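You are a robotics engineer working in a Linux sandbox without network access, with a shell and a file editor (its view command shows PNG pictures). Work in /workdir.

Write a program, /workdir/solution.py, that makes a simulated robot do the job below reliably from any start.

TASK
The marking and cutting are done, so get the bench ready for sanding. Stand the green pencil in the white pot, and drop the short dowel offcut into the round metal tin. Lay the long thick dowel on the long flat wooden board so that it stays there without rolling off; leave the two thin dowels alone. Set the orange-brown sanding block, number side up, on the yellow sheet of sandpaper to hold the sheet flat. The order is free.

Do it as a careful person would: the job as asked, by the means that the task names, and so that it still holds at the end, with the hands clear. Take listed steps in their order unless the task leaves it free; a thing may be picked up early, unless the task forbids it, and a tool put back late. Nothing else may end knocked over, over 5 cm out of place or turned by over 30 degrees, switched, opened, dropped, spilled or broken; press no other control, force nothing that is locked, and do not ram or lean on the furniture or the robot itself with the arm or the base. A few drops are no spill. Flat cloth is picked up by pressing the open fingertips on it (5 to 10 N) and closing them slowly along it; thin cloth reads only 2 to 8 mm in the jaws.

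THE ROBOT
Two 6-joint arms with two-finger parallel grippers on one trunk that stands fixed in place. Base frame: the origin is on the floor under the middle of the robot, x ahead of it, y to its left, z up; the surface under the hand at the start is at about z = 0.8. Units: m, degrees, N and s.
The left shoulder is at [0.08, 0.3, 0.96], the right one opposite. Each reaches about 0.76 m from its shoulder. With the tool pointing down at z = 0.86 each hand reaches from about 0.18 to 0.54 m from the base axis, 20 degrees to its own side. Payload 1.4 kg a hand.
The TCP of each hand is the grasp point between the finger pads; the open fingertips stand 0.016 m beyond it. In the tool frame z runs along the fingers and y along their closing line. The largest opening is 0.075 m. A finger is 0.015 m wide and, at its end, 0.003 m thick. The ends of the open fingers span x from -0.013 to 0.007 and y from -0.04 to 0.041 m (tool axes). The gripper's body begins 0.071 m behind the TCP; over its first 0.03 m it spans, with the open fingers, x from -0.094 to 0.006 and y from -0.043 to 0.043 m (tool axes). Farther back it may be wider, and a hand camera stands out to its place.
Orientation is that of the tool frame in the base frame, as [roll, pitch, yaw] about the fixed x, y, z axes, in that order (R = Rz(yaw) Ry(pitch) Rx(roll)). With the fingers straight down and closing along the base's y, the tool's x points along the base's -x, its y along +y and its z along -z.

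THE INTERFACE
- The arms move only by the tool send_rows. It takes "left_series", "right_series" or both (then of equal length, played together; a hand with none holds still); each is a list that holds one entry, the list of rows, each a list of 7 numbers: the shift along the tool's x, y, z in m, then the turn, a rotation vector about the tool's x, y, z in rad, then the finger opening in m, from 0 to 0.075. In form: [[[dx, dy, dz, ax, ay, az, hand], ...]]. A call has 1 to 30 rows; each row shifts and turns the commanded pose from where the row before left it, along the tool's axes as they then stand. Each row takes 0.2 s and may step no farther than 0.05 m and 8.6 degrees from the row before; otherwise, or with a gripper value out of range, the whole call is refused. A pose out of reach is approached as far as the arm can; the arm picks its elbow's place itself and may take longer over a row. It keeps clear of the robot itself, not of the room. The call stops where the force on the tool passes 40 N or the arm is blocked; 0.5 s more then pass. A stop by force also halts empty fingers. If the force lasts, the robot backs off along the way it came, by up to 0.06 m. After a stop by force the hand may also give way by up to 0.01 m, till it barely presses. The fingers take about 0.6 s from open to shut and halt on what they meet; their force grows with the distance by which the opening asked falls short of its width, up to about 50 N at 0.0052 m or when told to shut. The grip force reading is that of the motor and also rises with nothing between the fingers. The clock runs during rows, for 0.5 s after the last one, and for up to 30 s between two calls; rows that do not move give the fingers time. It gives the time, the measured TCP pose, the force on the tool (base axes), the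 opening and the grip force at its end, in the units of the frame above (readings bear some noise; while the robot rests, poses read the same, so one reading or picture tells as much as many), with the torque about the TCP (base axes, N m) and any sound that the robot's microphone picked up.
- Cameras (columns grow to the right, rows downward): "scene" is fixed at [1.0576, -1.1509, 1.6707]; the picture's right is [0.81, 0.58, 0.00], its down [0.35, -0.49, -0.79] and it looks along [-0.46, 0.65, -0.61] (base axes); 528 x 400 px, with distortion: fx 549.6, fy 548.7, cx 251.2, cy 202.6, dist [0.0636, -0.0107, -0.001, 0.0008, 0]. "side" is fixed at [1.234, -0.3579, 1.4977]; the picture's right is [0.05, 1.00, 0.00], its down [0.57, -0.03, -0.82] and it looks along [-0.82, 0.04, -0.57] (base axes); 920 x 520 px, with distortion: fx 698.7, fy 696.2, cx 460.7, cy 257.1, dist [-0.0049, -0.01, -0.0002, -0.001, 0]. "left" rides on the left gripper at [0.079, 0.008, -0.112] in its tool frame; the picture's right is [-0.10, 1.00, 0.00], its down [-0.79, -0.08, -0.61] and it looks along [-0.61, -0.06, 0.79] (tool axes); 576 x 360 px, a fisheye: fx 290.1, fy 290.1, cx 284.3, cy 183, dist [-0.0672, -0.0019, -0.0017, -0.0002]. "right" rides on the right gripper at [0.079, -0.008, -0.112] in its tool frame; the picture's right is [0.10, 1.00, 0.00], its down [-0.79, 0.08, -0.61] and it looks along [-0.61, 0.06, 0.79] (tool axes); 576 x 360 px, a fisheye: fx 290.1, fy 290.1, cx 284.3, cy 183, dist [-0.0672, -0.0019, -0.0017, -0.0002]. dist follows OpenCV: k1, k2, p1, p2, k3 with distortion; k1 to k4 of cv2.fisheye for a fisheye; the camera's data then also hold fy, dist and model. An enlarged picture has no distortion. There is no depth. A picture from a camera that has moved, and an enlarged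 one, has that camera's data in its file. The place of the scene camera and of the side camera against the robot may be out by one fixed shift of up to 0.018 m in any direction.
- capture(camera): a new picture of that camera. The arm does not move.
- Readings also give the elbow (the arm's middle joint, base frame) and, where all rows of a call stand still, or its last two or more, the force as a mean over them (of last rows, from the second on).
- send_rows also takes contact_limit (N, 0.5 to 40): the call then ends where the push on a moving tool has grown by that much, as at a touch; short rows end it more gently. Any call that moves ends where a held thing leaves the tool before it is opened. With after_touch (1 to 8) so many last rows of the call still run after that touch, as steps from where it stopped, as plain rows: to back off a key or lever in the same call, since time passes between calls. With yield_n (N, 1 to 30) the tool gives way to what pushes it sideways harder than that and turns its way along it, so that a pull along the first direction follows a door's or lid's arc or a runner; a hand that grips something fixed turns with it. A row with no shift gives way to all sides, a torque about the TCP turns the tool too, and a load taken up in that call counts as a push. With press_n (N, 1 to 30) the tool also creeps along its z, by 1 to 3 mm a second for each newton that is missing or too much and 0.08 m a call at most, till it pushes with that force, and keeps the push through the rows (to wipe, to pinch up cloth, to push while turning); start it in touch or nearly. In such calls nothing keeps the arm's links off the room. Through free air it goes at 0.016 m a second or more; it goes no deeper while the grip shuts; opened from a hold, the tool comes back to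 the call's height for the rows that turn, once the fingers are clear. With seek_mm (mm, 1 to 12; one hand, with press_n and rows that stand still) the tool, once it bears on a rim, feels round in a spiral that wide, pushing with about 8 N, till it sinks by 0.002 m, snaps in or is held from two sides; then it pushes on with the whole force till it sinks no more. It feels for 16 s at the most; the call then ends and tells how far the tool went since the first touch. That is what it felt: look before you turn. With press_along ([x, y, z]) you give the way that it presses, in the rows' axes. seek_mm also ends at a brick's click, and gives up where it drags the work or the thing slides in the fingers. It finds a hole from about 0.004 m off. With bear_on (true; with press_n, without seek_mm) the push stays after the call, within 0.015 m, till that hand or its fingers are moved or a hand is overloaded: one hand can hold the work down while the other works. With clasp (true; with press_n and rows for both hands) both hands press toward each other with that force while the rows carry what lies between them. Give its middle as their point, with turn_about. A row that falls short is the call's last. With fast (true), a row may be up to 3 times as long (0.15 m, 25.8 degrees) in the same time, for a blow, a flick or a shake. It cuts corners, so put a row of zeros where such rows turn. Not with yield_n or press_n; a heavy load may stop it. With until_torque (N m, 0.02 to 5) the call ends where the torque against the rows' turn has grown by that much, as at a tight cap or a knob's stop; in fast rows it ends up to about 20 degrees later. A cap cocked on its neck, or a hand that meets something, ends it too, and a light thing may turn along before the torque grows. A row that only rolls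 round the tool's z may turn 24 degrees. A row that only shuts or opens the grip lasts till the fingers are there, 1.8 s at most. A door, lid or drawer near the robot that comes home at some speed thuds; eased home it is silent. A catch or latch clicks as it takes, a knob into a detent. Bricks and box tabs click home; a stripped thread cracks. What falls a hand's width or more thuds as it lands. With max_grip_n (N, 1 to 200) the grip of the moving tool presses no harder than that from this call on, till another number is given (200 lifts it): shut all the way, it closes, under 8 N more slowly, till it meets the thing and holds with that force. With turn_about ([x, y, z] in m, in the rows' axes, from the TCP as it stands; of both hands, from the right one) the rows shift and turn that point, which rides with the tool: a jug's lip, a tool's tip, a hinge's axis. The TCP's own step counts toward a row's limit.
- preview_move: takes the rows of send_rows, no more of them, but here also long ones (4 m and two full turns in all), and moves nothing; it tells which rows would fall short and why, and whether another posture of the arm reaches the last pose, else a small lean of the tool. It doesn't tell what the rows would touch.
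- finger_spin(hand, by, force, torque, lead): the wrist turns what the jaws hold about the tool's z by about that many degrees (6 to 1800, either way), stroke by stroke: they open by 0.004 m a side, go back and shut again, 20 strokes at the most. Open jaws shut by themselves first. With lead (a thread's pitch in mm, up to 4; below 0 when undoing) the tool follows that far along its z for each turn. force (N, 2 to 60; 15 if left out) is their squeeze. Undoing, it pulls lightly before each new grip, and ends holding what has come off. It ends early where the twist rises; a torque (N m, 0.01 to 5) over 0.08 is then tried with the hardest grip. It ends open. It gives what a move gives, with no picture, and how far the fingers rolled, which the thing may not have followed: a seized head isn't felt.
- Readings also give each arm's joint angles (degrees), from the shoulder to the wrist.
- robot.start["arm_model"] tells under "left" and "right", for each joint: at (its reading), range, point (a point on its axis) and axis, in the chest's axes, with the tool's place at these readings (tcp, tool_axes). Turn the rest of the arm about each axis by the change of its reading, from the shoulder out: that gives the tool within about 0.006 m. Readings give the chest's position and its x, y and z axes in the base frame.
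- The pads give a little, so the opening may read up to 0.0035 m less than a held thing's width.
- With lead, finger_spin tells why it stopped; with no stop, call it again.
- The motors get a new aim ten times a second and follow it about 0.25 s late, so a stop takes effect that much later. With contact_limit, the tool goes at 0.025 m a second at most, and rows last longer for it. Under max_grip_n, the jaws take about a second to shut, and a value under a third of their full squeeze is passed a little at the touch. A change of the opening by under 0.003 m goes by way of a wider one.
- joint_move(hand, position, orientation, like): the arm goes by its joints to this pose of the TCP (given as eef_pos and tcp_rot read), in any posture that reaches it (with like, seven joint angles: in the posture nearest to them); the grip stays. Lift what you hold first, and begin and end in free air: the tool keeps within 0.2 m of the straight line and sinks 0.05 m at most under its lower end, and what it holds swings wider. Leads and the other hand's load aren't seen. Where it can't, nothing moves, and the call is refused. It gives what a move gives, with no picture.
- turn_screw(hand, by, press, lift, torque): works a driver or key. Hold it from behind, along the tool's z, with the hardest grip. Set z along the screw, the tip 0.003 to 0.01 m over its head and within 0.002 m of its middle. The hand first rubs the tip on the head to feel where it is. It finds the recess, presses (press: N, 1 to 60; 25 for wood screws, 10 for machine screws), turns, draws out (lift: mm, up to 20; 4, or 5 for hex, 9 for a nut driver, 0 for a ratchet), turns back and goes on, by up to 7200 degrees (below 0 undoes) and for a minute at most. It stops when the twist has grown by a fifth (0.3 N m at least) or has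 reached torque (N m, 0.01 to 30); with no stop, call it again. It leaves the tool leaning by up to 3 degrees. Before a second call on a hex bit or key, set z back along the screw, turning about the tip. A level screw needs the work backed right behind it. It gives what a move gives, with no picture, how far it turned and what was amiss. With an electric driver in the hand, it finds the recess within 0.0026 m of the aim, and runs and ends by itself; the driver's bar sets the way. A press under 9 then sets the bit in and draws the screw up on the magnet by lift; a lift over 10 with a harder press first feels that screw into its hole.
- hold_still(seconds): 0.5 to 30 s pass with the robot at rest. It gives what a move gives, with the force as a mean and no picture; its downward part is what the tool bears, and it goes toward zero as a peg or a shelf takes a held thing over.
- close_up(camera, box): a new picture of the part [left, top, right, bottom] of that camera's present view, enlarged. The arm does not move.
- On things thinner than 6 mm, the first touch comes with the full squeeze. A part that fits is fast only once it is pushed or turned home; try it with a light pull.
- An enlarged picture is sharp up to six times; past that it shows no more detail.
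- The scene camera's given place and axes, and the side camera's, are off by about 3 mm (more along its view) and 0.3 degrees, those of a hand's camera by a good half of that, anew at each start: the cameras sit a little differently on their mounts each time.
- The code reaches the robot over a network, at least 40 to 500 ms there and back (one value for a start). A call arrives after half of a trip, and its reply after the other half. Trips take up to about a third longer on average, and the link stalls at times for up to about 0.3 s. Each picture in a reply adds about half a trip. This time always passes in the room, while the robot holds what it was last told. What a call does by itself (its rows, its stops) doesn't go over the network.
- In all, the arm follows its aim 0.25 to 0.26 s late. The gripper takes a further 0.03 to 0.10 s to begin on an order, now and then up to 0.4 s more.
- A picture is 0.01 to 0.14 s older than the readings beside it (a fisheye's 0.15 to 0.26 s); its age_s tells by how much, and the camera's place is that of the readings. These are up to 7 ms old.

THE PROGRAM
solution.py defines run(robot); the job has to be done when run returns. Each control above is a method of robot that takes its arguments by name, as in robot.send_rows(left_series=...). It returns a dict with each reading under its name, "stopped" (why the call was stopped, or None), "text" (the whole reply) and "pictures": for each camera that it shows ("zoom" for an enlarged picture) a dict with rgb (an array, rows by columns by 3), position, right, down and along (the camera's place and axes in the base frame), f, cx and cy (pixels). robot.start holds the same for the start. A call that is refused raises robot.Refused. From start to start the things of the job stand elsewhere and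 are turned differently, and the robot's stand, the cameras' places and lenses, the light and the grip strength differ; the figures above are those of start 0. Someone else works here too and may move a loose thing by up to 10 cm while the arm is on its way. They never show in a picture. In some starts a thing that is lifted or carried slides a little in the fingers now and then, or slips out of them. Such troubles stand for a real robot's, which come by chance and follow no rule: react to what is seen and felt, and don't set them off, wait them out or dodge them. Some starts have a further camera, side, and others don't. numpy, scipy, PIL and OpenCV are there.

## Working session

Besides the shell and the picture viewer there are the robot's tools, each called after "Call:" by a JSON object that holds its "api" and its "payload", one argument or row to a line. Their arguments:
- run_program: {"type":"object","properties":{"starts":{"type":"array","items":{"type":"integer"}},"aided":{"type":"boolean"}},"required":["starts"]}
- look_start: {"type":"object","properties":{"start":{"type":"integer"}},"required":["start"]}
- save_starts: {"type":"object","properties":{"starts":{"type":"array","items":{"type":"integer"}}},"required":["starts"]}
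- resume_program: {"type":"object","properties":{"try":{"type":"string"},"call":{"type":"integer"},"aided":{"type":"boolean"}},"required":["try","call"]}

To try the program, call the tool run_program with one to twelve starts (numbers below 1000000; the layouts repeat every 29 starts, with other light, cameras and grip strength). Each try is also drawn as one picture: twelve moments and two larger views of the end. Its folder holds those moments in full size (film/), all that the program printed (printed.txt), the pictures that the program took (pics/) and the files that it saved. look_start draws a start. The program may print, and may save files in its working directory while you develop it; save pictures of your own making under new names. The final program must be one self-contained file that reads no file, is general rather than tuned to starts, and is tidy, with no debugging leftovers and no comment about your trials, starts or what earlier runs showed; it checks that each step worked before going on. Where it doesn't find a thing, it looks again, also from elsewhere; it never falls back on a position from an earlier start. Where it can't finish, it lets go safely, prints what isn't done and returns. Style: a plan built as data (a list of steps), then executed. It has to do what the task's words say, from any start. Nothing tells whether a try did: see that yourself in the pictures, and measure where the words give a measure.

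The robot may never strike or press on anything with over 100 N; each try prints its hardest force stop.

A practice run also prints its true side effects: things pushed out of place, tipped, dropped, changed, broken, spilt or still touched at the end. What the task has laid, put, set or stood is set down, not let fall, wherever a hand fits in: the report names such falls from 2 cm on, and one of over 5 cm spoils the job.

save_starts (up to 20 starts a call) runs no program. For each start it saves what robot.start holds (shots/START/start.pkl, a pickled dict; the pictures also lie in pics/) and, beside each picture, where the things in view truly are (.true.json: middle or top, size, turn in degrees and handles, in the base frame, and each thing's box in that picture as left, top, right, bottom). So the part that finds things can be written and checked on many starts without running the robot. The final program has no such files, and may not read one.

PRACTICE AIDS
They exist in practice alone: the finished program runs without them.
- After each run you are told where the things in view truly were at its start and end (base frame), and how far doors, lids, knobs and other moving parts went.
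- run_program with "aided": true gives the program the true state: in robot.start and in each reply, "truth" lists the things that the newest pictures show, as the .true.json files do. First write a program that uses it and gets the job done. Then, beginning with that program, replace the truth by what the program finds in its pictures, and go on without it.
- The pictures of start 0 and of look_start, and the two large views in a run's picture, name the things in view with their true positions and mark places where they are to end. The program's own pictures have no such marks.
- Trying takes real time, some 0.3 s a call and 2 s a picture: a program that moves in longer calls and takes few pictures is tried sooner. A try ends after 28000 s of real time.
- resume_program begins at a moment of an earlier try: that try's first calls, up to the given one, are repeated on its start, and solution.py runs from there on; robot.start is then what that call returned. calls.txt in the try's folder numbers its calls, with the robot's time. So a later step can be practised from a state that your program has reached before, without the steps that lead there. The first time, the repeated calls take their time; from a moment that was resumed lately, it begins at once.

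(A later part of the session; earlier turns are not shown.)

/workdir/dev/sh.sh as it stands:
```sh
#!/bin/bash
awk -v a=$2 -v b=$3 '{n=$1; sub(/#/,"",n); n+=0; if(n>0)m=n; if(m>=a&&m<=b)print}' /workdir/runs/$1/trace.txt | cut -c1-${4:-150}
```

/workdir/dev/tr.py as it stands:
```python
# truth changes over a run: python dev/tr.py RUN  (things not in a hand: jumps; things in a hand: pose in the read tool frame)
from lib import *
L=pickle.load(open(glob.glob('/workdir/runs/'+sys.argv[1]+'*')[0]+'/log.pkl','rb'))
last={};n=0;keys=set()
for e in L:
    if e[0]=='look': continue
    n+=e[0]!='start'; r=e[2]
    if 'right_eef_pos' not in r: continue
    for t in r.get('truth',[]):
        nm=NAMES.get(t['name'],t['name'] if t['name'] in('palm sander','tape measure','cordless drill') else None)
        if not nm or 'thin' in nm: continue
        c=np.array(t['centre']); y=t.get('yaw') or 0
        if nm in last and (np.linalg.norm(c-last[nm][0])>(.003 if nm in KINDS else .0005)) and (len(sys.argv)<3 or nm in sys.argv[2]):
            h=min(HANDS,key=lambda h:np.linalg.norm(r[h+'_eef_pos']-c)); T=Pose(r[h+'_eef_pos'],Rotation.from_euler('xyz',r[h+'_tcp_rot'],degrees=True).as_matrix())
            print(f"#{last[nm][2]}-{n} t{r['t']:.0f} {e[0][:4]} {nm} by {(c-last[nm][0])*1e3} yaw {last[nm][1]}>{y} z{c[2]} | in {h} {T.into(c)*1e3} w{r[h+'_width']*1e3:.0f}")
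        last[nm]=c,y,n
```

Call:
{"api": "run_program", "payload": {
  "starts": [203,204,205,206,207,208,209,210,211,212,213,214],
  "aided": true
}}

```text
start 203: the program ran to its end; ended at 359 s after 189 calls; force stops 0; side effects: none; picture: runs/016_start203/film.png
truly, at the start (base frame, m): pencil middle [0.525, -0.286, 0.804], turned -82.0 degrees; pen pot middle [0.561, -0.638, 0.85], turned -158.0 degrees; dowel end middle [0.548, -0.509, 0.815], turned -111.0 degrees; scrap tin middle [0.623, -0.327, 0.835], turned -22.0 degrees; thick four-spot dowel middle [0.45, -0.33, 0.816], turned 90.0 degrees; backer board top top [0.331, -0.332, 0.838], turned 93.0 degrees; coarse sanding block middle [0.553, 0.095, 0.816], turned 18.0 degrees; sandpaper sheet middle [0.57, -0.11, 0.8], its own corners [[0.649, -0.154, 0.8], [0.629, -0.041, 0.8], [0.491, -0.065, 0.8], [0.511, -0.179, 0.8]], 100% lying open; tape measure middle [0.34, 0.32, 0.833], turned 110.0 degrees; backer board middle [0.331, -0.332, 0.819], turned 93.0 degrees; sander switch middle [0.451, 0.507, 0.887], slid to 0.0 (shut 0.0, open 0.016); palm sander middle [0.415, 0.524, 0.867], turned 164.0 degrees; battery pack middle [0.339, 0.568, 0.885], turned 162.0 degrees; fine sanding block middle [0.7, 0.33, 0.816], turned 82.0 degrees; thin dowel middle [0.747, -0.24, 0.808], turned 90.0 degrees; thin dowel middle [0.786, -0.27, 0.808], turned 90.0 degrees
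truly, at the end (base frame, m): pencil middle [0.579, -0.638, 0.882], turned 172.0 degrees; pen pot middle [0.561, -0.638, 0.85], turned -158.0 degrees; dowel end middle [0.636, -0.335, 0.819], turned 127.0 degrees; scrap tin middle [0.623, -0.327, 0.835], turned -22.0 degrees; thick four-spot dowel middle [0.333, -0.332, 0.854], turned 93.0 degrees; backer board top top [0.331, -0.332, 0.838], turned 93.0 degrees; coarse sanding block middle [0.57, -0.12, 0.816], turned 15.0 degrees; sandpaper sheet middle [0.567, -0.125, 0.8], its own corners [[0.651, -0.16, 0.8], [0.619, -0.05, 0.8], [0.484, -0.089, 0.8], [0.516, -0.199, 0.8]], 100% lying open; tape measure middle [0.34, 0.32, 0.833], turned 110.0 degrees; backer board middle [0.331, -0.332, 0.819], turned 93.0 degrees; sander switch middle [0.451, 0.507, 0.887], slid to 0.0 (shut 0.0, open 0.016); battery pack middle [0.339, 0.568, 0.885], turned 162.0 degrees; palm sander middle [0.415, 0.524, 0.867], turned 164.0 degrees
truly, parts that move: sander switch slides from 0 (shut) to 16 (open) mm: 0 at the start, 0 to 0 on the way, 0 at the end; drill direction switch slides from -6 (shut) to 6 (open) mm: 6 at the start, 6 to 6 on the way, 6 at the end; drill trigger slides from 0 (shut) to 10 (open) mm: -0 at the start, -0 to -0 on the way, -0 at the end; drill speed switch slides from 0 (shut) to 14 (open) mm: 0 at the start, 0 to 0 on the way, 0 at the end; drill chuck turns from 0 (shut) to 360 (open) degrees: 0 at the start, 0 to 0 on the way, 0 at the end; spare bar clamp release lever turns from 0 (shut) to 22 (open) degrees: -0 at the start, -0 to -0 on the way, -0 at the end
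#108 JUMP right block 41 
#108 JUMP right sheet 23 
113 check block_lies_on_sheet False in 4 calls
#145 JUMP scene pencil 14 
The bench is ready for sanding.

start 204: the program ran to its end; ended at 279 s after 160 calls; force stops 0; side effects: none; picture: runs/016_start204/film.png
truly, at the start (base frame, m): pencil middle [0.52, -0.36, 0.804], turned 90.0 degrees; pen pot middle [0.648, -0.51, 0.85], turned -112.0 degrees; dowel end middle [0.67, -0.424, 0.815], turned 175.0 degrees; scrap tin middle [0.62, -0.252, 0.835], turned -135.0 degrees; thick four-spot dowel middle [0.45, -0.33, 0.816], turned 90.0 degrees; backer board top top [0.331, -0.332, 0.838], turned 93.0 degrees; coarse sanding block middle [0.551, 0.134, 0.816], turned 5.0 degrees; sandpaper sheet middle [0.57, -0.11, 0.8], its own corners [[0.649, -0.154, 0.8], [0.629, -0.041, 0.8], [0.491, -0.065, 0.8], [0.511, -0.179, 0.8]], 100% lying open; tape measure middle [0.34, 0.32, 0.833], turned 110.0 degrees; sander switch middle [0.451, 0.507, 0.887], slid to 0.0 (shut 0.0, open 0.016); palm sander middle [0.415, 0.524, 0.867], turned 164.0 degrees; battery pack middle [0.339, 0.568, 0.885], turned 162.0 degrees; cordless drill middle [0.399, -0.858, 0.936], turned -62.0 degrees; battery pack middle [0.398, -0.856, 0.823], turned -62.0 degrees; drill direction switch middle [0.401, -0.85, 0.962], slid to 0.006 (shut -0.006, open 0.006); fine sanding block middle [0.7, 0.33, 0.816], turned 82.0 degrees
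truly, at the end (base frame, m): pencil middle [0.63, -0.509, 0.883], turned 172.0 degrees; pen pot middle [0.648, -0.51, 0.85], turned -112.0 degrees; dowel end middle [0.596, -0.245, 0.819], turned -73.0 degrees; scrap tin middle [0.62, -0.252, 0.835], turned -135.0 degrees; thick four-spot dowel middle [0.332, -0.333, 0.854], turned 93.0 degrees; backer board top top [0.331, -0.332, 0.838], turned 93.0 degrees; coarse sanding block middle [0.568, -0.111, 0.816], turned -10.0 degrees; sandpaper sheet middle [0.57, -0.11, 0.8], its own corners [[0.649, -0.154, 0.8], [0.629, -0.041, 0.8], [0.491, -0.066, 0.8], [0.511, -0.179, 0.8]], 100% lying open; tape measure middle [0.34, 0.32, 0.833], turned 110.0 degrees; backer board middle [0.331, -0.332, 0.819], turned 93.0 degrees; sander switch middle [0.451, 0.507, 0.887], slid to 0.0 (shut 0.0, open 0.016); battery pack middle [0.339, 0.568, 0.885], turned 162.0 degrees; palm sander middle [0.415, 0.524, 0.867], turned 164.0 degrees
truly, parts that move: sander switch slides from 0 (shut) to 16 (open) mm: 0 at the start, 0 to 0 on the way, 0 at the end; drill direction switch slides from -6 (shut) to 6 (open) mm: 6 at the start, 6 to 6 on the way, 6 at the end; drill trigger slides from 0 (shut) to 10 (open) mm: -0 at the start, -0 to -0 on the way, -0 at the end; drill speed switch slides from 0 (shut) to 14 (open) mm: 0 at the start, 0 to 0 on the way, 0 at the end; spare bar clamp release lever turns from 0 (shut) to 22 (open) degrees: -0 at the start, -0 to -0 on the way, -0 at the end
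#120 JUMP scene pencil 13 
The bench is ready for sanding.

start 205: the program ran to its end; ended at 422 s after 196 calls; force stops 0; side effects: none; picture: runs/016_start205/film.png
truly, at the start (base frame, m): pencil middle [0.53, -0.292, 0.804], turned -91.0 degrees; pen pot middle [0.607, -0.566, 0.85], turned -43.0 degrees; dowel end middle [0.622, -0.398, 0.815], turned 8.0 degrees; scrap tin middle [0.652, -0.274, 0.835], turned 149.0 degrees; thick four-spot dowel middle [0.45, -0.28, 0.816], turned 90.0 degrees; backer board top top [0.331, -0.282, 0.838], turned 93.0 degrees; coarse sanding block middle [0.645, 0.124, 0.816], turned -69.0 degrees; sandpaper sheet middle [0.57, -0.06, 0.8], its own corners [[0.649, -0.104, 0.8], [0.629, 0.009, 0.8], [0.491, -0.015, 0.8], [0.511, -0.129, 0.8]], 100% lying open; tape measure middle [0.34, 0.37, 0.833], turned 110.0 degrees; sander switch middle [0.451, 0.557, 0.887], slid to 0.0 (shut 0.0, open 0.016); cordless drill middle [0.399, -0.808, 0.936], turned -62.0 degrees; battery pack middle [0.398, -0.806, 0.823], turned -62.0 degrees; drill direction switch middle [0.401, -0.8, 0.962], slid to 0.006 (shut -0.006, open 0.006); palm sander middle [0.415, 0.574, 0.867], turned 164.0 degrees; drill trigger middle [0.406, -0.822, 0.95], slid to -0.0 (shut 0.0, open 0.01); fine sanding block middle [0.7, 0.38, 0.816], turned 82.0 degrees
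truly, at the end (base frame, m): pencil middle [0.593, -0.553, 0.883], turned 132.0 degrees; pen pot middle [0.607, -0.566, 0.85], turned -43.0 degrees; dowel end middle [0.674, -0.26, 0.82], turned 135.0 degrees; scrap tin middle [0.652, -0.274, 0.835], turned 149.0 degrees; thick four-spot dowel middle [0.331, -0.28, 0.854], turned 93.0 degrees; backer board top top [0.331, -0.282, 0.838], turned 93.0 degrees; coarse sanding block middle [0.572, -0.061, 0.816], turned 10.0 degrees; sandpaper sheet middle [0.57, -0.06, 0.8], its own corners [[0.648, -0.105, 0.8], [0.629, 0.009, 0.8], [0.491, -0.016, 0.801], [0.511, -0.129, 0.8]], 100% lying open; tape measure middle [0.34, 0.37, 0.833], turned 110.0 degrees; backer board middle [0.331, -0.282, 0.819], turned 93.0 degrees; palm sander middle [0.415, 0.574, 0.867], turned 164.0 degrees
truly, parts that move: sander switch slides from 0 (shut) to 16 (open) mm: 0 at the start, 0 to 0 on the way, 0 at the end; drill direction switch slides from -6 (shut) to 6 (open) mm: 6 at the start, 6 to 6 on the way, 6 at the end; drill trigger slides from 0 (shut) to 10 (open) mm: -0 at the start, -0 to -0 on the way, -0 at the end; drill speed switch slides from 0 (shut) to 14 (open) mm: 0 at the start, 0 to 0 on the way, 0 at the end; spare bar clamp release lever turns from 0 (shut) to 22 (open) degrees: -0 at the start, -0 to -0 on the way, -0 at the end; drill chuck turns from 0 (shut) to 360 (open) degrees: 0 at the start, 0 to 0 on the way, 0 at the end; spare bar clamp trigger turns from 0 (shut) to 24 (open) degrees: -0 at the start, -0 to -0 on the way, -0 at the end
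While trying to set the sanding block on the sandpaper: the fingers do not get down round the block
The bench is ready for sanding.

start 206: the program ran to its end; ended at 312 s after 186 calls; force stops 0; side effects: none; picture: runs/016_start206/film.png
truly, at the start (base frame, m): pencil middle [0.452, -0.45, 0.804], turned -78.0 degrees; pen pot middle [0.48, -0.685, 0.85], turned -99.0 degrees; dowel end middle [0.59, -0.559, 0.815], turned -86.0 degrees; scrap tin middle [0.547, -0.447, 0.835], turned 172.0 degrees; thick four-spot dowel middle [0.4, -0.43, 0.816], turned 90.0 degrees; backer board top top [0.281, -0.432, 0.838], turned 93.0 degrees; coarse sanding block middle [0.531, -0.033, 0.816], turned 36.0 degrees; sandpaper sheet middle [0.52, -0.21, 0.8], its own corners [[0.599, -0.254, 0.8], [0.579, -0.141, 0.8], [0.441, -0.165, 0.8], [0.461, -0.279, 0.8]], 100% lying open; sander switch middle [0.401, 0.407, 0.887], slid to 0.0 (shut 0.0, open 0.016); tape measure middle [0.29, 0.22, 0.833], turned 110.0 degrees; palm sander middle [0.365, 0.424, 0.867], turned 164.0 degrees; battery pack middle [0.289, 0.468, 0.885], turned 162.0 degrees; backer board middle [0.281, -0.432, 0.819], turned 93.0 degrees; fine sanding block middle [0.65, 0.23, 0.816], turned 82.0 degrees; cordless drill middle [0.349, -0.958, 0.936], turned -62.0 degrees; battery pack middle [0.348, -0.956, 0.823], turned -62.0 degrees
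truly, at the end (base frame, m): pencil middle [0.467, -0.671, 0.883], turned 137.0 degrees; pen pot middle [0.48, -0.685, 0.85], turned -98.0 degrees; dowel end middle [0.582, -0.439, 0.82], turned -107.0 degrees; scrap tin middle [0.609, -0.447, 0.835], turned 177.0 degrees; thick four-spot dowel middle [0.281, -0.43, 0.854], turned 93.0 degrees; backer board top top [0.281, -0.432, 0.838], turned 93.0 degrees; coarse sanding block middle [0.516, -0.211, 0.816], turned 10.0 degrees; sandpaper sheet middle [0.52, -0.21, 0.8], its own corners [[0.599, -0.255, 0.8], [0.579, -0.141, 0.8], [0.441, -0.165, 0.801], [0.461, -0.279, 0.8]], 100% lying open; sander switch middle [0.401, 0.407, 0.887], slid to 0.0 (shut 0.0, open 0.016); battery pack middle [0.289, 0.468, 0.885], turned 162.0 degrees; tape measure middle [0.29, 0.22, 0.833], turned 110.0 degrees; palm sander middle [0.365, 0.424, 0.867], turned 164.0 degrees; backer board middle [0.281, -0.432, 0.819], turned 93.0 degrees; fine sanding block middle [0.65, 0.23, 0.816], turned 82.0 degrees
truly, parts that move: sander switch slides from 0 (shut) to 16 (open) mm: 0 at the start, 0 to 0 on the way, 0 at the end; drill direction switch slides from -6 (shut) to 6 (open) mm: 6 at the start, 6 to 6 on the way, 6 at the end; drill speed switch slides from 0 (shut) to 14 (open) mm: 0 at the start, 0 to 0 on the way, 0 at the end; drill trigger slides from 0 (shut) to 10 (open) mm: -0 at the start, -0 to -0 on the way, -0 at the end
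#60 JUMP right tin 64 
The bench is ready for sanding.

start 207: the program ran to its end; ended at 268 s after 154 calls; force stops 0; side effects: none; picture: runs/016_start207/film.png
truly, at the start (base frame, m): pencil middle [0.466, -0.316, 0.804], turned -90.0 degrees; pen pot middle [0.539, -0.66, 0.85], turned 46.0 degrees; dowel end middle [0.525, -0.365, 0.815], turned 159.0 degrees; scrap tin middle [0.603, -0.263, 0.835], turned -56.0 degrees; thick four-spot dowel middle [0.4, -0.33, 0.816], turned 90.0 degrees; backer board top top [0.281, -0.332, 0.838], turned 93.0 degrees; coarse sanding block middle [0.473, 0.158, 0.816], turned 4.0 degrees; sandpaper sheet middle [0.52, -0.11, 0.8], its own corners [[0.599, -0.154, 0.8], [0.579, -0.041, 0.8], [0.441, -0.065, 0.8], [0.461, -0.179, 0.8]], 100% lying open; tape measure middle [0.29, 0.32, 0.833], turned 110.0 degrees; backer board middle [0.281, -0.332, 0.819], turned 93.0 degrees; sander switch middle [0.401, 0.507, 0.887], slid to 0.0 (shut 0.0, open 0.016); palm sander middle [0.365, 0.524, 0.867], turned 164.0 degrees; fine sanding block middle [0.65, 0.33, 0.816], turned 82.0 degrees; battery pack middle [0.289, 0.568, 0.885], turned 162.0 degrees; thin dowel middle [0.697, -0.24, 0.808], turned 90.0 degrees; thin dowel middle [0.736, -0.27, 0.808], turned 90.0 degrees
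truly, at the end (base frame, m): pencil middle [0.54, -0.659, 0.895], turned 78.0 degrees; pen pot middle [0.539, -0.66, 0.85], turned 46.0 degrees; dowel end middle [0.619, -0.275, 0.819], turned -134.0 degrees; scrap tin middle [0.603, -0.263, 0.835], turned -56.0 degrees; thick four-spot dowel middle [0.281, -0.334, 0.854], turned 93.0 degrees; backer board top top [0.281, -0.332, 0.838], turned 93.0 degrees; coarse sanding block middle [0.523, -0.111, 0.816], turned 0.0 degrees; sandpaper sheet middle [0.519, -0.111, 0.8], its own corners [[0.598, -0.156, 0.8], [0.579, -0.042, 0.8], [0.441, -0.066, 0.801], [0.46, -0.179, 0.8]], 100% lying open; tape measure middle [0.29, 0.32, 0.833], turned 110.0 degrees; backer board middle [0.281, -0.332, 0.819], turned 93.0 degrees; sander switch middle [0.401, 0.507, 0.887], slid to 0.0 (shut 0.0, open 0.016); palm sander middle [0.365, 0.524, 0.867], turned 164.0 degrees; battery pack middle [0.289, 0.568, 0.885], turned 162.0 degrees; fine sanding block middle [0.65, 0.33, 0.816], turned 82.0 degrees
truly, parts that move: sander switch slides from 0 (shut) to 16 (open) mm: 0 at the start, 0 to 0 on the way, 0 at the end; drill direction switch slides from -6 (shut) to 6 (open) mm: 6 at the start, 6 to 6 on the way, 6 at the end; drill speed switch slides from 0 (shut) to 14 (open) mm: 0 at the start, 0 to 0 on the way, 0 at the end; drill trigger slides from 0 (shut) to 10 (open) mm: -0 at the start, -0 to -0 on the way, -0 at the end; spare bar clamp release lever turns from 0 (shut) to 22 (open) degrees: -0 at the start, -0 to -0 on the way, -0 at the end; spare bar clamp trigger turns from 0 (shut) to 24 (open) degrees: -0 at the start, -0 to -0 on the way, -0 at the end
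The bench is ready for sanding.

start 208: the program ran to its end; ended at 395 s after 184 calls; force stops 0; side effects: scrap tin was pushed out of place; picture: runs/016_start208/film.png
truly, at the start (base frame, m): pencil middle [0.54, -0.43, 0.804], turned -101.0 degrees; pen pot middle [0.579, -0.671, 0.85], turned 146.0 degrees; dowel end middle [0.675, -0.527, 0.815], turned 1.0 degrees; scrap tin middle [0.65, -0.366, 0.835], turned -120.0 degrees; thick four-spot dowel middle [0.45, -0.38, 0.816], turned 90.0 degrees; backer board top top [0.331, -0.382, 0.838], turned 93.0 degrees; coarse sanding block middle [0.546, 0.065, 0.816], turned -72.0 degrees; sandpaper sheet middle [0.57, -0.16, 0.8], its own corners [[0.649, -0.204, 0.8], [0.629, -0.091, 0.8], [0.491, -0.115, 0.8], [0.511, -0.229, 0.8]], 100% lying open; tape measure middle [0.34, 0.27, 0.833], turned 110.0 degrees; sander switch middle [0.451, 0.457, 0.887], slid to 0.0 (shut 0.0, open 0.016); palm sander middle [0.415, 0.474, 0.867], turned 164.0 degrees; battery pack middle [0.339, 0.518, 0.885], turned 162.0 degrees; backer board middle [0.331, -0.382, 0.819], turned 93.0 degrees; fine sanding block middle [0.7, 0.28, 0.816], turned 82.0 degrees; cordless drill middle [0.399, -0.908, 0.936], turned -62.0 degrees; battery pack middle [0.398, -0.906, 0.823], turned -62.0 degrees
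truly, at the end (base frame, m): pencil middle [0.58, -0.675, 0.895], turned -134.0 degrees; pen pot middle [0.579, -0.671, 0.85], turned 146.0 degrees; dowel end middle [0.57, -0.413, 0.825], turned -60.0 degrees; scrap tin middle [0.586, -0.432, 0.835], turned -128.0 degrees; thick four-spot dowel middle [0.332, -0.383, 0.854], turned 93.0 degrees; backer board top top [0.331, -0.382, 0.838], turned 93.0 degrees; coarse sanding block middle [0.567, -0.158, 0.816], turned -40.0 degrees; sandpaper sheet middle [0.571, -0.161, 0.8], its own corners [[0.65, -0.206, 0.8], [0.63, -0.093, 0.8], [0.492, -0.117, 0.8], [0.512, -0.23, 0.8]], 100% lying open; tape measure middle [0.34, 0.27, 0.833], turned 110.0 degrees; backer board middle [0.331, -0.382, 0.819], turned 93.0 degrees; sander switch middle [0.451, 0.457, 0.887], slid to 0.0 (shut 0.0, open 0.016); battery pack middle [0.339, 0.518, 0.885], turned 162.0 degrees; palm sander middle [0.415, 0.474, 0.867], turned 164.0 degrees
truly, parts that move: sander switch slides from 0 (shut) to 16 (open) mm: 0 at the start, 0 to 0 on the way, 0 at the end; drill direction switch slides from -6 (shut) to 6 (open) mm: 6 at the start, 6 to 6 on the way, 6 at the end; drill speed switch slides from 0 (shut) to 14 (open) mm: 0 at the start, 0 to 0 on the way, 0 at the end; drill chuck turns from 0 (shut) to 360 (open) degrees: 0 at the start, 0 to 0 on the way, 0 at the end; drill trigger slides from 0 (shut) to 10 (open) mm: -0 at the start, -0 to -0 on the way, -0 at the end; spare bar clamp release lever turns from 0 (shut) to 22 (open) degrees: -0 at the start, -0 to -0 on the way, -0 at the end
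While trying to drop the offcut into the tin: the fingers do not get down round the offcut
#66 JUMP scene tin 92 
#124 JUMP left pencil 17 
The bench is ready for sanding.

start 209: the program ran to its end; ended at 622 s after 316 calls; force stops 0; side effects: sanding block tipped; picture: runs/016_start209/film.png
truly, at the start (base frame, m): pencil middle [0.57, -0.41, 0.804], turned 90.0 degrees; pen pot middle [0.638, -0.644, 0.85], turned 31.0 degrees; dowel end middle [0.643, -0.517, 0.815], turned 57.0 degrees; scrap tin middle [0.657, -0.343, 0.835], turned 28.0 degrees; thick four-spot dowel middle [0.495, -0.283, 0.816], turned 92.0 degrees; backer board top top [0.381, -0.382, 0.838], turned 93.0 degrees; coarse sanding block middle [0.694, 0.007, 0.816], turned 89.0 degrees; sandpaper sheet middle [0.62, -0.16, 0.8], its own corners [[0.699, -0.204, 0.8], [0.679, -0.091, 0.8], [0.541, -0.115, 0.8], [0.561, -0.229, 0.8]], 100% lying open; tape measure middle [0.39, 0.27, 0.833], turned 110.0 degrees; sander switch middle [0.501, 0.457, 0.887], slid to 0.0 (shut 0.0, open 0.016); palm sander middle [0.465, 0.474, 0.867], turned 164.0 degrees; battery pack middle [0.389, 0.518, 0.885], turned 162.0 degrees; backer board middle [0.381, -0.382, 0.819], turned 93.0 degrees; fine sanding block middle [0.75, 0.28, 0.816], turned 82.0 degrees; cordless drill middle [0.449, -0.908, 0.936], turned -62.0 degrees; battery pack middle [0.448, -0.906, 0.823], turned -62.0 degrees
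truly, at the end (base frame, m): pencil middle [0.638, -0.644, 0.895], turned -160.0 degrees; pen pot middle [0.638, -0.644, 0.85], turned 32.0 degrees; dowel end middle [0.674, -0.357, 0.82], turned 59.0 degrees; scrap tin middle [0.657, -0.343, 0.835], turned 28.0 degrees; thick four-spot dowel middle [0.382, -0.382, 0.854], turned 93.0 degrees; backer board top top [0.381, -0.382, 0.838], turned 93.0 degrees; coarse sanding block middle [0.438, 0.073, 0.832], turned 69.0 degrees; sandpaper sheet middle [0.62, -0.16, 0.8], its own corners [[0.699, -0.204, 0.8], [0.679, -0.091, 0.8], [0.541, -0.115, 0.8], [0.561, -0.229, 0.8]], 100% lying open; tape measure middle [0.39, 0.27, 0.833], turned 110.0 degrees; backer board middle [0.381, -0.382, 0.819], turned 93.0 degrees; battery pack middle [0.389, 0.518, 0.885], turned 162.0 degrees; sander switch middle [0.501, 0.457, 0.887], slid to 0.0 (shut 0.0, open 0.016); palm sander middle [0.465, 0.474, 0.867], turned 164.0 degrees
truly, parts that move: sander switch slides from 0 (shut) to 16 (open) mm: 0 at the start, 0 to 0 on the way, 0 at the end; drill direction switch slides from -6 (shut) to 6 (open) mm: 6 at the start, 6 to 6 on the way, 6 at the end; drill speed switch slides from 0 (shut) to 14 (open) mm: 0 at the start, 0 to 0 on the way, 0 at the end; drill trigger slides from 0 (shut) to 10 (open) mm: -0 at the start, -0 to -0 on the way, -0 at the end; spare bar clamp release lever turns from 0 (shut) to 22 (open) degrees: -0 at the start, -0 to -0 on the way, -0 at the end
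86 slide ['block']
#102 JUMP side block 61 
#106 JUMP scene block 48 
While trying to set the sanding block on the sandpaper: the block cannot be gripped where it is
#110 JUMP side block 49 
#113 JUMP scene block 48 
While trying to set the sanding block on the sandpaper: the block cannot be gripped where it is
#117 JUMP side block 48 
#120 JUMP scene block 49 
While trying to set the sanding block on the sandpaper: the block cannot be gripped where it is
While trying to stand the pencil in the pot: the fingers missed the pencil
#152 JUMP side block 49 
#167 JUMP scene block 41 
173 check block_lies_on_sheet False in 4 calls
175 slide ['block']
#181 JUMP scene block 30 
#188 JUMP side block 43 
#192 JUMP scene block 48 
While trying to set the sanding block on the sandpaper: the block cannot be gripped where it is
#196 JUMP side block 49 
#199 JUMP scene block 48 
While trying to set the sanding block on the sandpaper: the block cannot be gripped where it is
#203 JUMP side block 49 
While trying to set the sanding block on the sandpaper: the fingers missed the block
#230 JUMP side block 15 
233 check block_lies_on_sheet False in 6 calls
#240 JUMP scene block 48 
While trying to set the sanding block on the sandpaper: the block cannot be gripped where it is
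243 slide ['block']
#259 JUMP scene block 71 
While trying to set the sanding block on the sandpaper: the fingers missed the block
#286 JUMP scene block 43 
#290 JUMP scene block 30 
While trying to set the sanding block on the sandpaper: the fingers missed the block
#313 JUMP scene block 15 
315 check block_lies_on_sheet False in 4 calls
Not done: set the sanding block on the sandpaper

start 210: the program ran to its end; ended at 349 s after 181 calls; force stops 0; side effects: none; picture: runs/016_start210/film.png
truly, at the start (base frame, m): pencil middle [0.484, -0.411, 0.804], turned 74.0 degrees; pen pot middle [0.549, -0.708, 0.85], turned 169.0 degrees; dowel end middle [0.536, -0.529, 0.815], turned 25.0 degrees; scrap tin middle [0.593, -0.436, 0.835], turned 179.0 degrees; thick four-spot dowel middle [0.4, -0.43, 0.816], turned 90.0 degrees; backer board top top [0.281, -0.432, 0.838], turned 93.0 degrees; coarse sanding block middle [0.496, 0.008, 0.816], turned 11.0 degrees; sandpaper sheet middle [0.52, -0.21, 0.8], its own corners [[0.599, -0.254, 0.8], [0.579, -0.141, 0.8], [0.441, -0.165, 0.8], [0.461, -0.279, 0.8]], 100% lying open; sander switch middle [0.401, 0.407, 0.887], slid to 0.0 (shut 0.0, open 0.016); palm sander middle [0.365, 0.424, 0.867], turned 164.0 degrees; tape measure middle [0.29, 0.22, 0.833], turned 110.0 degrees; battery pack middle [0.289, 0.468, 0.885], turned 162.0 degrees; backer board middle [0.281, -0.432, 0.819], turned 93.0 degrees; fine sanding block middle [0.65, 0.23, 0.816], turned 82.0 degrees; cordless drill middle [0.349, -0.958, 0.936], turned -62.0 degrees; battery pack middle [0.348, -0.956, 0.823], turned -62.0 degrees
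truly, at the end (base frame, m): pencil middle [0.532, -0.701, 0.883], turned 150.0 degrees; pen pot middle [0.549, -0.708, 0.85], turned 169.0 degrees; dowel end middle [0.604, -0.461, 0.819], turned 35.0 degrees; scrap tin middle [0.593, -0.436, 0.835], turned 179.0 degrees; thick four-spot dowel middle [0.281, -0.433, 0.854], turned 93.0 degrees; backer board top top [0.281, -0.432, 0.838], turned 93.0 degrees; coarse sanding block middle [0.529, -0.208, 0.816], turned 10.0 degrees; sandpaper sheet middle [0.513, -0.211, 0.8], its own corners [[0.592, -0.256, 0.8], [0.572, -0.143, 0.8], [0.434, -0.167, 0.801], [0.454, -0.28, 0.8]], 100% lying open; sander switch middle [0.401, 0.407, 0.887], slid to 0.0 (shut 0.0, open 0.016); tape measure middle [0.29, 0.22, 0.833], turned 110.0 degrees; palm sander middle [0.365, 0.424, 0.867], turned 164.0 degrees; backer board middle [0.281, -0.432, 0.819], turned 93.0 degrees; fine sanding block middle [0.65, 0.23, 0.816], turned 82.0 degrees
truly, parts that move: sander switch slides from 0 (shut) to 16 (open) mm: 0 at the start, 0 to 0 on the way, 0 at the end; drill direction switch slides from -6 (shut) to 6 (open) mm: 6 at the start, 6 to 6 on the way, 6 at the end; drill speed switch slides from 0 (shut) to 14 (open) mm: 0 at the start, 0 to 0 on the way, 0 at the end; spare bar clamp release lever turns from 0 (shut) to 22 (open) degrees: -0 at the start, -0 to -0 on the way, -0 at the end; drill chuck turns from 0 (shut) to 360 (open) degrees: 0 at the start, 0 to 0 on the way, 0 at the end; spare bar clamp trigger turns from 0 (shut) to 24 (open) degrees: -0 at the start, -0 to -0 on the way, -0 at the end; spare bar clamp sliding jaw slides from 0 (shut) to 155 (open) mm: 35 at the start, 35 to 35 on the way, 35 at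 the end
#99 STOPPED stopped in row 5 (right hand): the held thing left the tool; the commanded pose is now the measured one
While trying to set the sanding block on the sandpaper: the block slipped out of the fingers
#142 JUMP scene pencil 14 
The bench is ready for sanding.

start 211: the program ran to its end; ended at 328 s after 175 calls; force stops 0; side effects: none; picture: runs/016_start211/film.png
truly, at the start (base frame, m): pencil middle [0.51, -0.346, 0.804], turned -74.0 degrees; pen pot middle [0.648, -0.613, 0.85], turned 61.0 degrees; dowel end middle [0.661, -0.405, 0.815], turned 97.0 degrees; scrap tin middle [0.616, -0.257, 0.835], turned -21.0 degrees; thick four-spot dowel middle [0.45, -0.33, 0.816], turned 90.0 degrees; backer board top top [0.331, -0.332, 0.838], turned 93.0 degrees; coarse sanding block middle [0.582, 0.129, 0.816], turned 102.0 degrees; sandpaper sheet middle [0.57, -0.11, 0.8], its own corners [[0.649, -0.154, 0.8], [0.629, -0.041, 0.8], [0.491, -0.065, 0.8], [0.511, -0.179, 0.8]], 100% lying open; tape measure middle [0.34, 0.32, 0.833], turned 110.0 degrees; sander switch middle [0.451, 0.507, 0.887], slid to 0.0 (shut 0.0, open 0.016); palm sander middle [0.415, 0.524, 0.867], turned 164.0 degrees; battery pack middle [0.339, 0.568, 0.885], turned 162.0 degrees; cordless drill middle [0.399, -0.858, 0.936], turned -62.0 degrees; fine sanding block middle [0.7, 0.33, 0.816], turned 82.0 degrees; battery pack middle [0.398, -0.856, 0.823], turned -62.0 degrees; drill direction switch middle [0.401, -0.85, 0.962], slid to 0.006 (shut -0.006, open 0.006)
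truly, at the end (base frame, m): pencil middle [0.66, -0.626, 0.882], turned 138.0 degrees; pen pot middle [0.648, -0.613, 0.85], turned 61.0 degrees; dowel end middle [0.594, -0.243, 0.819], turned 78.0 degrees; scrap tin middle [0.616, -0.257, 0.835], turned -21.0 degrees; thick four-spot dowel middle [0.329, -0.33, 0.854], turned 94.0 degrees; backer board top top [0.331, -0.332, 0.838], turned 93.0 degrees; coarse sanding block middle [0.567, -0.114, 0.816], turned 169.0 degrees; sandpaper sheet middle [0.57, -0.111, 0.8], its own corners [[0.649, -0.156, 0.8], [0.629, -0.042, 0.8], [0.491, -0.066, 0.8], [0.511, -0.18, 0.8]], 100% lying open; tape measure middle [0.34, 0.32, 0.833], turned 110.0 degrees; backer board middle [0.331, -0.332, 0.819], turned 93.0 degrees; sander switch middle [0.451, 0.507, 0.887], slid to 0.0 (shut 0.0, open 0.016); battery pack middle [0.339, 0.568, 0.885], turned 162.0 degrees; palm sander middle [0.415, 0.524, 0.867], turned 164.0 degrees
truly, parts that move: sander switch slides from 0 (shut) to 16 (open) mm: 0 at the start, 0 to 0 on the way, 0 at the end; drill direction switch slides from -6 (shut) to 6 (open) mm: 6 at the start, 6 to 6 on the way, 6 at the end; drill trigger slides from 0 (shut) to 10 (open) mm: -0 at the start, -0 to -0 on the way, -0 at the end; drill speed switch slides from 0 (shut) to 14 (open) mm: 0 at the start, 0 to 0 on the way, 0 at the end; spare bar clamp release lever turns from 0 (shut) to 22 (open) degrees: -0 at the start, -0 to -0 on the way, -0 at the end; spare bar clamp trigger turns from 0 (shut) to 24 (open) degrees: -0 at the start, -0 to -0 on the way, -0 at the end; spare bar clamp sliding jaw slides from 0 (shut) to 155 (open) mm: 35 at the start, 35 to 35 on the way, 35 at the end
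The bench is ready for sanding.

start 212: the program ran to its end; ended at 294 s after 177 calls; force stops 0; side effects: scrap tin was pushed out of place; picture: runs/016_start212/film.png
truly, at the start (base frame, m): pencil middle [0.457, -0.264, 0.804], turned 76.0 degrees; pen pot middle [0.528, -0.622, 0.85], turned 133.0 degrees; dowel end middle [0.636, -0.506, 0.815], turned -145.0 degrees; scrap tin middle [0.586, -0.388, 0.835], turned -111.0 degrees; thick four-spot dowel middle [0.4, -0.33, 0.816], turned 90.0 degrees; backer board top top [0.281, -0.332, 0.838], turned 93.0 degrees; coarse sanding block middle [0.532, 0.08, 0.816], turned 26.0 degrees; sandpaper sheet middle [0.52, -0.11, 0.8], its own corners [[0.599, -0.154, 0.8], [0.579, -0.041, 0.8], [0.441, -0.065, 0.8], [0.461, -0.179, 0.8]], 100% lying open; tape measure middle [0.29, 0.32, 0.833], turned 110.0 degrees; backer board middle [0.281, -0.332, 0.819], turned 93.0 degrees; sander switch middle [0.401, 0.507, 0.887], slid to 0.0 (shut 0.0, open 0.016); palm sander middle [0.365, 0.524, 0.867], turned 164.0 degrees; fine sanding block middle [0.65, 0.33, 0.816], turned 82.0 degrees; thin dowel middle [0.697, -0.24, 0.808], turned 90.0 degrees; thin dowel middle [0.736, -0.27, 0.808], turned 90.0 degrees
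truly, at the end (base frame, m): pencil middle [0.525, -0.604, 0.882], turned -71.0 degrees; pen pot middle [0.528, -0.622, 0.85], turned 133.0 degrees; dowel end middle [0.642, -0.512, 0.815], turned -146.0 degrees; scrap tin middle [0.606, -0.456, 0.835], turned -115.0 degrees; thick four-spot dowel middle [0.28, -0.332, 0.854], turned 94.0 degrees; backer board top top [0.281, -0.332, 0.838], turned 93.0 degrees; coarse sanding block middle [0.519, -0.112, 0.816], turned 10.0 degrees; sandpaper sheet middle [0.52, -0.11, 0.8], its own corners [[0.599, -0.155, 0.8], [0.579, -0.041, 0.8], [0.441, -0.066, 0.801], [0.461, -0.179, 0.8]], 100% lying open; tape measure middle [0.29, 0.32, 0.833], turned 110.0 degrees; backer board middle [0.281, -0.332, 0.819], turned 93.0 degrees; palm sander middle [0.365, 0.524, 0.867], turned 164.0 degrees; fine sanding block middle [0.65, 0.33, 0.816], turned 82.0 degrees
truly, parts that move: sander switch slides from 0 (shut) to 16 (open) mm: 0 at the start, 0 to 0 on the way, 0 at the end; drill direction switch slides from -6 (shut) to 6 (open) mm: 6 at the start, 6 to 6 on the way, 6 at the end; drill speed switch slides from 0 (shut) to 14 (open) mm: 0 at the start, 0 to 0 on the way, 0 at the end; spare bar clamp release lever turns from 0 (shut) to 22 (open) degrees: -0 at the start, -0 to -0 on the way, -0 at the end; spare bar clamp trigger turns from 0 (shut) to 24 (open) degrees: -0 at the start, -0 to -0 on the way, -0 at the end; drill chuck turns from 0 (shut) to 360 (open) degrees: 0 at the start, 0 to 0 on the way, 0 at the end; drill trigger slides from 0 (shut) to 10 (open) mm: -0 at the start, -0 to -0 on the way, -0 at the end
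#54 JUMP scene tin 54 
#60 JUMP scene tin 23 
While trying to drop the offcut into the tin: the offcut cannot be gripped where it is
While trying to drop the offcut into the tin: the offcut cannot be gripped where it is
While trying to drop the offcut into the tin: the offcut cannot be gripped where it is
145 check offcut_is_in_tin False in 0 calls
While trying to drop the offcut into the tin: the offcut cannot be gripped where it is
While trying to drop the offcut into the tin: the offcut cannot be gripped where it is
While trying to drop the offcut into the tin: the offcut cannot be gripped where it is
158 check offcut_is_in_tin False in 0 calls
While trying to drop the offcut into the tin: the offcut cannot be gripped where it is
While trying to drop the offcut into the tin: the offcut cannot be gripped where it is
While trying to drop the offcut into the tin: the offcut cannot be gripped where it is
171 check offcut_is_in_tin False in 0 calls
Not done: drop the offcut into the tin

start 213: the program ran to its end; ended at 330 s after 167 calls; force stops 0; side effects: none; picture: runs/016_start213/film.png
truly, at the start (base frame, m): pencil middle [0.536, -0.406, 0.804], turned 81.0 degrees; pen pot middle [0.602, -0.611, 0.85], turned 47.0 degrees; dowel end middle [0.635, -0.515, 0.815], turned -63.0 degrees; scrap tin middle [0.631, -0.3, 0.835], turned 73.0 degrees; thick four-spot dowel middle [0.45, -0.38, 0.816], turned 90.0 degrees; backer board top top [0.331, -0.382, 0.838], turned 93.0 degrees; coarse sanding block middle [0.564, -0.007, 0.816], turned -18.0 degrees; sandpaper sheet middle [0.57, -0.16, 0.8], its own corners [[0.649, -0.204, 0.8], [0.629, -0.091, 0.8], [0.491, -0.115, 0.8], [0.511, -0.229, 0.8]], 100% lying open; tape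 measure middle [0.34, 0.27, 0.833], turned 110.0 degrees; sander switch middle [0.451, 0.457, 0.887], slid to 0.0 (shut 0.0, open 0.016); palm sander middle [0.415, 0.474, 0.867], turned 164.0 degrees; battery pack middle [0.339, 0.518, 0.885], turned 162.0 degrees; backer board middle [0.331, -0.382, 0.819], turned 93.0 degrees; fine sanding block middle [0.7, 0.28, 0.816], turned 82.0 degrees; cordless drill middle [0.399, -0.908, 0.936], turned -62.0 degrees; battery pack middle [0.398, -0.906, 0.823], turned -62.0 degrees
truly, at the end (base frame, m): pencil middle [0.579, -0.596, 0.892], turned -35.0 degrees; pen pot middle [0.602, -0.611, 0.85], turned 47.0 degrees; dowel end middle [0.605, -0.297, 0.819], turned -120.0 degrees; scrap tin middle [0.631, -0.3, 0.835], turned 73.0 degrees; thick four-spot dowel middle [0.331, -0.381, 0.854], turned 93.0 degrees; backer board top top [0.331, -0.382, 0.838], turned 93.0 degrees; coarse sanding block middle [0.569, -0.16, 0.816], turned 10.0 degrees; sandpaper sheet middle [0.57, -0.16, 0.8], its own corners [[0.649, -0.204, 0.8], [0.629, -0.091, 0.8], [0.491, -0.115, 0.801], [0.511, -0.229, 0.8]], 100% lying open; tape measure middle [0.34, 0.27, 0.833], turned 110.0 degrees; backer board middle [0.331, -0.382, 0.819], turned 93.0 degrees; sander switch middle [0.451, 0.457, 0.887], slid to 0.0 (shut 0.0, open 0.016); battery pack middle [0.339, 0.518, 0.885], turned 162.0 degrees; palm sander middle [0.415, 0.474, 0.867], turned 164.0 degrees
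truly, parts that move: sander switch slides from 0 (shut) to 16 (open) mm: 0 at the start, 0 to 0 on the way, 0 at the end; drill direction switch slides from -6 (shut) to 6 (open) mm: 6 at the start, 6 to 6 on the way, 6 at the end; drill speed switch slides from 0 (shut) to 14 (open) mm: 0 at the start, 0 to 0 on the way, 0 at the end; drill trigger slides from 0 (shut) to 10 (open) mm: -0 at the start, -0 to -0 on the way, -0 at the end; spare bar clamp release lever turns from 0 (shut) to 22 (open) degrees: -0 at the start, -0 to -0 on the way, -0 at the end
The bench is ready for sanding.

start 214: the program ran to its end; ended at 336 s after 192 calls; force stops 0; side effects: none; picture: runs/016_start214/film.png
truly, at the start (base frame, m): pencil middle [0.592, -0.512, 0.804], turned 3.0 degrees; pen pot middle [0.637, -0.647, 0.85], turned 115.0 degrees; dowel end middle [0.543, -0.434, 0.815], turned -131.0 degrees; scrap tin middle [0.648, -0.328, 0.835], turned 84.0 degrees; thick four-spot dowel middle [0.433, -0.406, 0.816], turned 91.0 degrees; backer board top top [0.331, -0.382, 0.838], turned 93.0 degrees; coarse sanding block middle [0.578, 0.034, 0.816], turned 52.0 degrees; sandpaper sheet middle [0.57, -0.16, 0.8], its own corners [[0.649, -0.204, 0.8], [0.629, -0.091, 0.8], [0.491, -0.115, 0.8], [0.511, -0.229, 0.8]], 100% lying open; tape measure middle [0.34, 0.27, 0.833], turned 110.0 degrees; sander switch middle [0.451, 0.457, 0.887], slid to 0.0 (shut 0.0, open 0.016); palm sander middle [0.415, 0.474, 0.867], turned 164.0 degrees; battery pack middle [0.339, 0.518, 0.885], turned 162.0 degrees; backer board middle [0.331, -0.382, 0.819], turned 93.0 degrees; fine sanding block middle [0.7, 0.28, 0.816], turned 82.0 degrees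; cordless drill middle [0.399, -0.908, 0.936], turned -62.0 degrees; battery pack middle [0.398, -0.906, 0.823], turned -62.0 degrees
truly, at the end (base frame, m): pencil middle [0.619, -0.653, 0.883], turned 5.0 degrees; pen pot middle [0.637, -0.647, 0.85], turned 115.0 degrees; dowel end middle [0.661, -0.321, 0.819], turned 164.0 degrees; scrap tin middle [0.648, -0.328, 0.835], turned 84.0 degrees; thick four-spot dowel middle [0.332, -0.383, 0.854], turned 93.0 degrees; backer board top top [0.331, -0.382, 0.838], turned 93.0 degrees; coarse sanding block middle [0.58, -0.157, 0.816], turned 8.0 degrees; sandpaper sheet middle [0.57, -0.157, 0.8], its own corners [[0.649, -0.202, 0.8], [0.63, -0.089, 0.8], [0.492, -0.112, 0.801], [0.511, -0.225, 0.8]], 100% lying open; tape measure middle [0.34, 0.27, 0.833], turned 110.0 degrees; backer board middle [0.331, -0.382, 0.819], turned 93.0 degrees; sander switch middle [0.451, 0.457, 0.887], slid to 0.0 (shut 0.0, open 0.016); battery pack middle [0.339, 0.518, 0.885], turned 162.0 degrees; palm sander middle [0.415, 0.474, 0.867], turned 164.0 degrees
truly, parts that move: sander switch slides from 0 (shut) to 16 (open) mm: 0 at the start, 0 to 0 on the way, 0 at the end; drill direction switch slides from -6 (shut) to 6 (open) mm: 6 at the start, 6 to 6 on the way, 6 at the end; drill speed switch slides from 0 (shut) to 14 (open) mm: 0 at the start, 0 to 0 on the way, 0 at the end; drill trigger slides from 0 (shut) to 10 (open) mm: -0 at the start, -0 to -0 on the way, -0 at the end; spare bar clamp release lever turns from 0 (shut) to 22 (open) degrees: -0 at the start, -0 to -0 on the way, -0 at the end
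#90 JUMP right block 75 
While trying to set the sanding block on the sandpaper: the fingers do not get down round the block
#150 JUMP scene pencil 13 
The bench is ready for sanding.
```

```bash
cd /workdir/dev; export OPENBLAS_NUM_THREADS=1; python tr.py 016_start208 tin,offcut | head -12 | cut -c1-150; ./sh.sh 016_start208 48 68 170; echo; python tr.py 016_start212 tin,offcut | head -12| cut -c1-150; ./sh.sh 016_start212 46 62 170
```

```text
#51-52 t127 send tin by [-17. -95.   0.] yaw -120.0>-127.0 z0.835 | in right [67.8 20.5 -5. ] w52
#62-63 t146 send tin by [-1.  4.  0.] yaw -127.0>-125.0 z0.835 | in right [ 63.2  20.2 -64.8] w67
#63-64 t149 send tin by [-42.  24.   0.] yaw -125.0>-128.0 z0.835 | in right [ 69.6  25.3 -51.9] w67
#89-90 t196 send offcut by [ 1. -5.  0.] yaw 1.0>1.0 z0.815 | in right [ 3.3 -2.5  7. ] w30
#90-91 t198 send offcut by [-11.  -2.  29.] yaw 1.0>1.0 z0.844 | in right [ 3.4 -0.7  8.7] w30
#91-93 t206 send offcut by [-85. 103.  76.] yaw 1.0>-55.0 z0.92 | in right [ 4.6 -3.1  9.6] w30
#94-98 t213 send offcut by [ 1.  2. -7.] yaw -55.0>-55.0 z0.913 | in right [ 3.8 -3.1  9.5] w30
#98-99 t216 send offcut by [  3.  -1. -36.] yaw -55.0>-55.0 z0.877 | in right [ 4.4 -1.5  8.7] w30
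#99-100 t217 send offcut by [  2.  -1. -12.] yaw -55.0>-55.0 z0.865 | in right [ 4.7 -1.4  8.7] w30
#101-103 t222 send offcut by [-17.  18. -40.] yaw -55.0>-60.0 z0.825 | in right [45.8 -2.5 32.5] w36
#48 find ['dowel', 'board']
#49 t116 scene 1.2s 999-9999998 moved []
#49 check dowel_lies_on_board True in 4 calls
#49 find ['offcut', 'tin']
#50 t116 scene 0.9s 999-9999998 moved []
#51 jaws 52 -> 52.3 grip 0.0 moved [0.2 0.  0.6]
#52 travel right to [ 651.8 -502.3  881.2] err [-1.3  1.4  1.1]
#53 t127 right 0.5s --2-53----0 moved [] tin[16.7 95.6 -0. ]
#54 t127 scene 0.7s 999-9-9-999 moved [] tin[16.7 95.7 -0. ]
#57 settle x3 to [ 657.6 -507.2  859.7] err [ 4.1 -1.4  4. ] first [ 4.2 -2.3  5.9] lead [-13.9   4.3 -13.6] F [ 1.  -0.4  0.8]
#58 t135 right 0.6s --1-42----0 moved [] tin[18.7 95.7 -0. ]
#59 t135 scene 0.7s 999-9-9-999 moved [] tin[18.8 95.7  0. ]
#60 settle x1 to [ 661.  -509.9  847.5] err [ 2.4 -1.4 12.4] first [ 2.4 -1.4 12.4] lead [-17.8   5.3 -35.3] F [-5.2  1.5  3.3]
#61 settle x1 to [ 665.2 -513.3  832.2] err [ 9.  -2.9 17.4] first [ 9.  -2.9 17.4] lead [-27.5   8.5 -51.8] F [-4.8  1.5  4.7]
#62 settle x1 to [ 668.6 -516.   819.9] err [11.  -3.5 23.4] first [11.  -3.5 23.4] lead [-41.5  13.1 -73.8] F [-5.   1.   8.1]
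While trying to drop the offcut into the tin: the fingers do not get down round the offcut
#63 jaws 67 -> 67.4 grip 0.3 moved [-1.2 -0.1 -2.4]
#65 travel right to [ 313.1 -288.7 1058.6] err [ 1.1 -0.3  0.7]
#65 find ['offcut', 'tin']
#66 JUMP scene tin 92 
#66 t154 scene 1.1s 999-9999999 moved ['tin', 'pencil']
#67 jaws 52 -> 52.4 grip 0.0 moved [-0.1  0.4 -0.1]
#68 travel right to [ 645.5 -524.   883.9] err [ 0.7 -0.8  1.1]

#51-52 t102 send tin by [  3. -55.   0.] yaw -111.0>-115.0 z0.835 | in right [58.  64.3 25. ] w52
#52-55 t105 send tin by [ 12. -10.  13.] yaw -115.0>-116.0 z0.848 | in right [42.1 58.8  1. ] w52
#55-56 t107 send offcut by [ 6. -6.  0.] yaw -145.0>-146.0 z0.815 | in right [ 5.9  2.5 53.3] w52
#55-56 t107 send tin by [  5.  -3. -13.] yaw -116.0>-115.0 z0.835 | in right [26.5 52.1  9.2] w52
#46 find ['dowel', 'board']
#47 t90 scene 1.4s 889-99999-8 moved [] pencil[-2.6 -9.   0. ]
#48 find ['dowel', 'board']
#49 t93 scene 1.2s 889-99999-8 moved [] pencil[-2.6 -8.9  0. ]
#49 check dowel_lies_on_board True in 4 calls
#49 find ['offcut', 'tin']
#50 t93 scene 0.8s 889-99999-8 moved [] pencil[-2.5 -8.9  0. ]
#51 jaws 52 -> 52.2 grip 0.0 moved [0.1 0.5 0.2]
#52 travel right to [ 617.4 -503.1  884.1] err [-1.6  1.9  2.8]
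#53 t102 right 0.6s --6-60----3 moved [] pencil[-2.1 -8.9  0. ] tin[-2.7 55.8  0. ]
#54 JUMP scene tin 54 
#54 t102 scene 0.9s 989--9999-9 moved ['tin'] pencil[-2.1 -8.8  0. ]
#58 settle x4 to [ 623.  -503.9  862.1] err [-1.5 -0.1 -2.6] first [ 6.  -3.9  7.2] lead [ 3.2 -0.5 11.4] F [ 5.7 -2.3  0.1]
#59 t109 right 0.7s --6-30----0 moved [] pencil[-1.3 -8.9  0. ] offcut[-4.7  6.6 -0. ] tin[-17.2  14.6   0. ]
#60 JUMP scene tin 23 
#60 t109 scene 0.8s 989--9999-1 moved ['tin'] pencil[-2.3 -8.8  0. ] offcut[-5.7  6.6 -0. ]
#61 t109 side 0.7s 999-999999- moved [] pencil[-2.3 -8.8  0. ] offcut[-5.6  6.5 -0. ]
```

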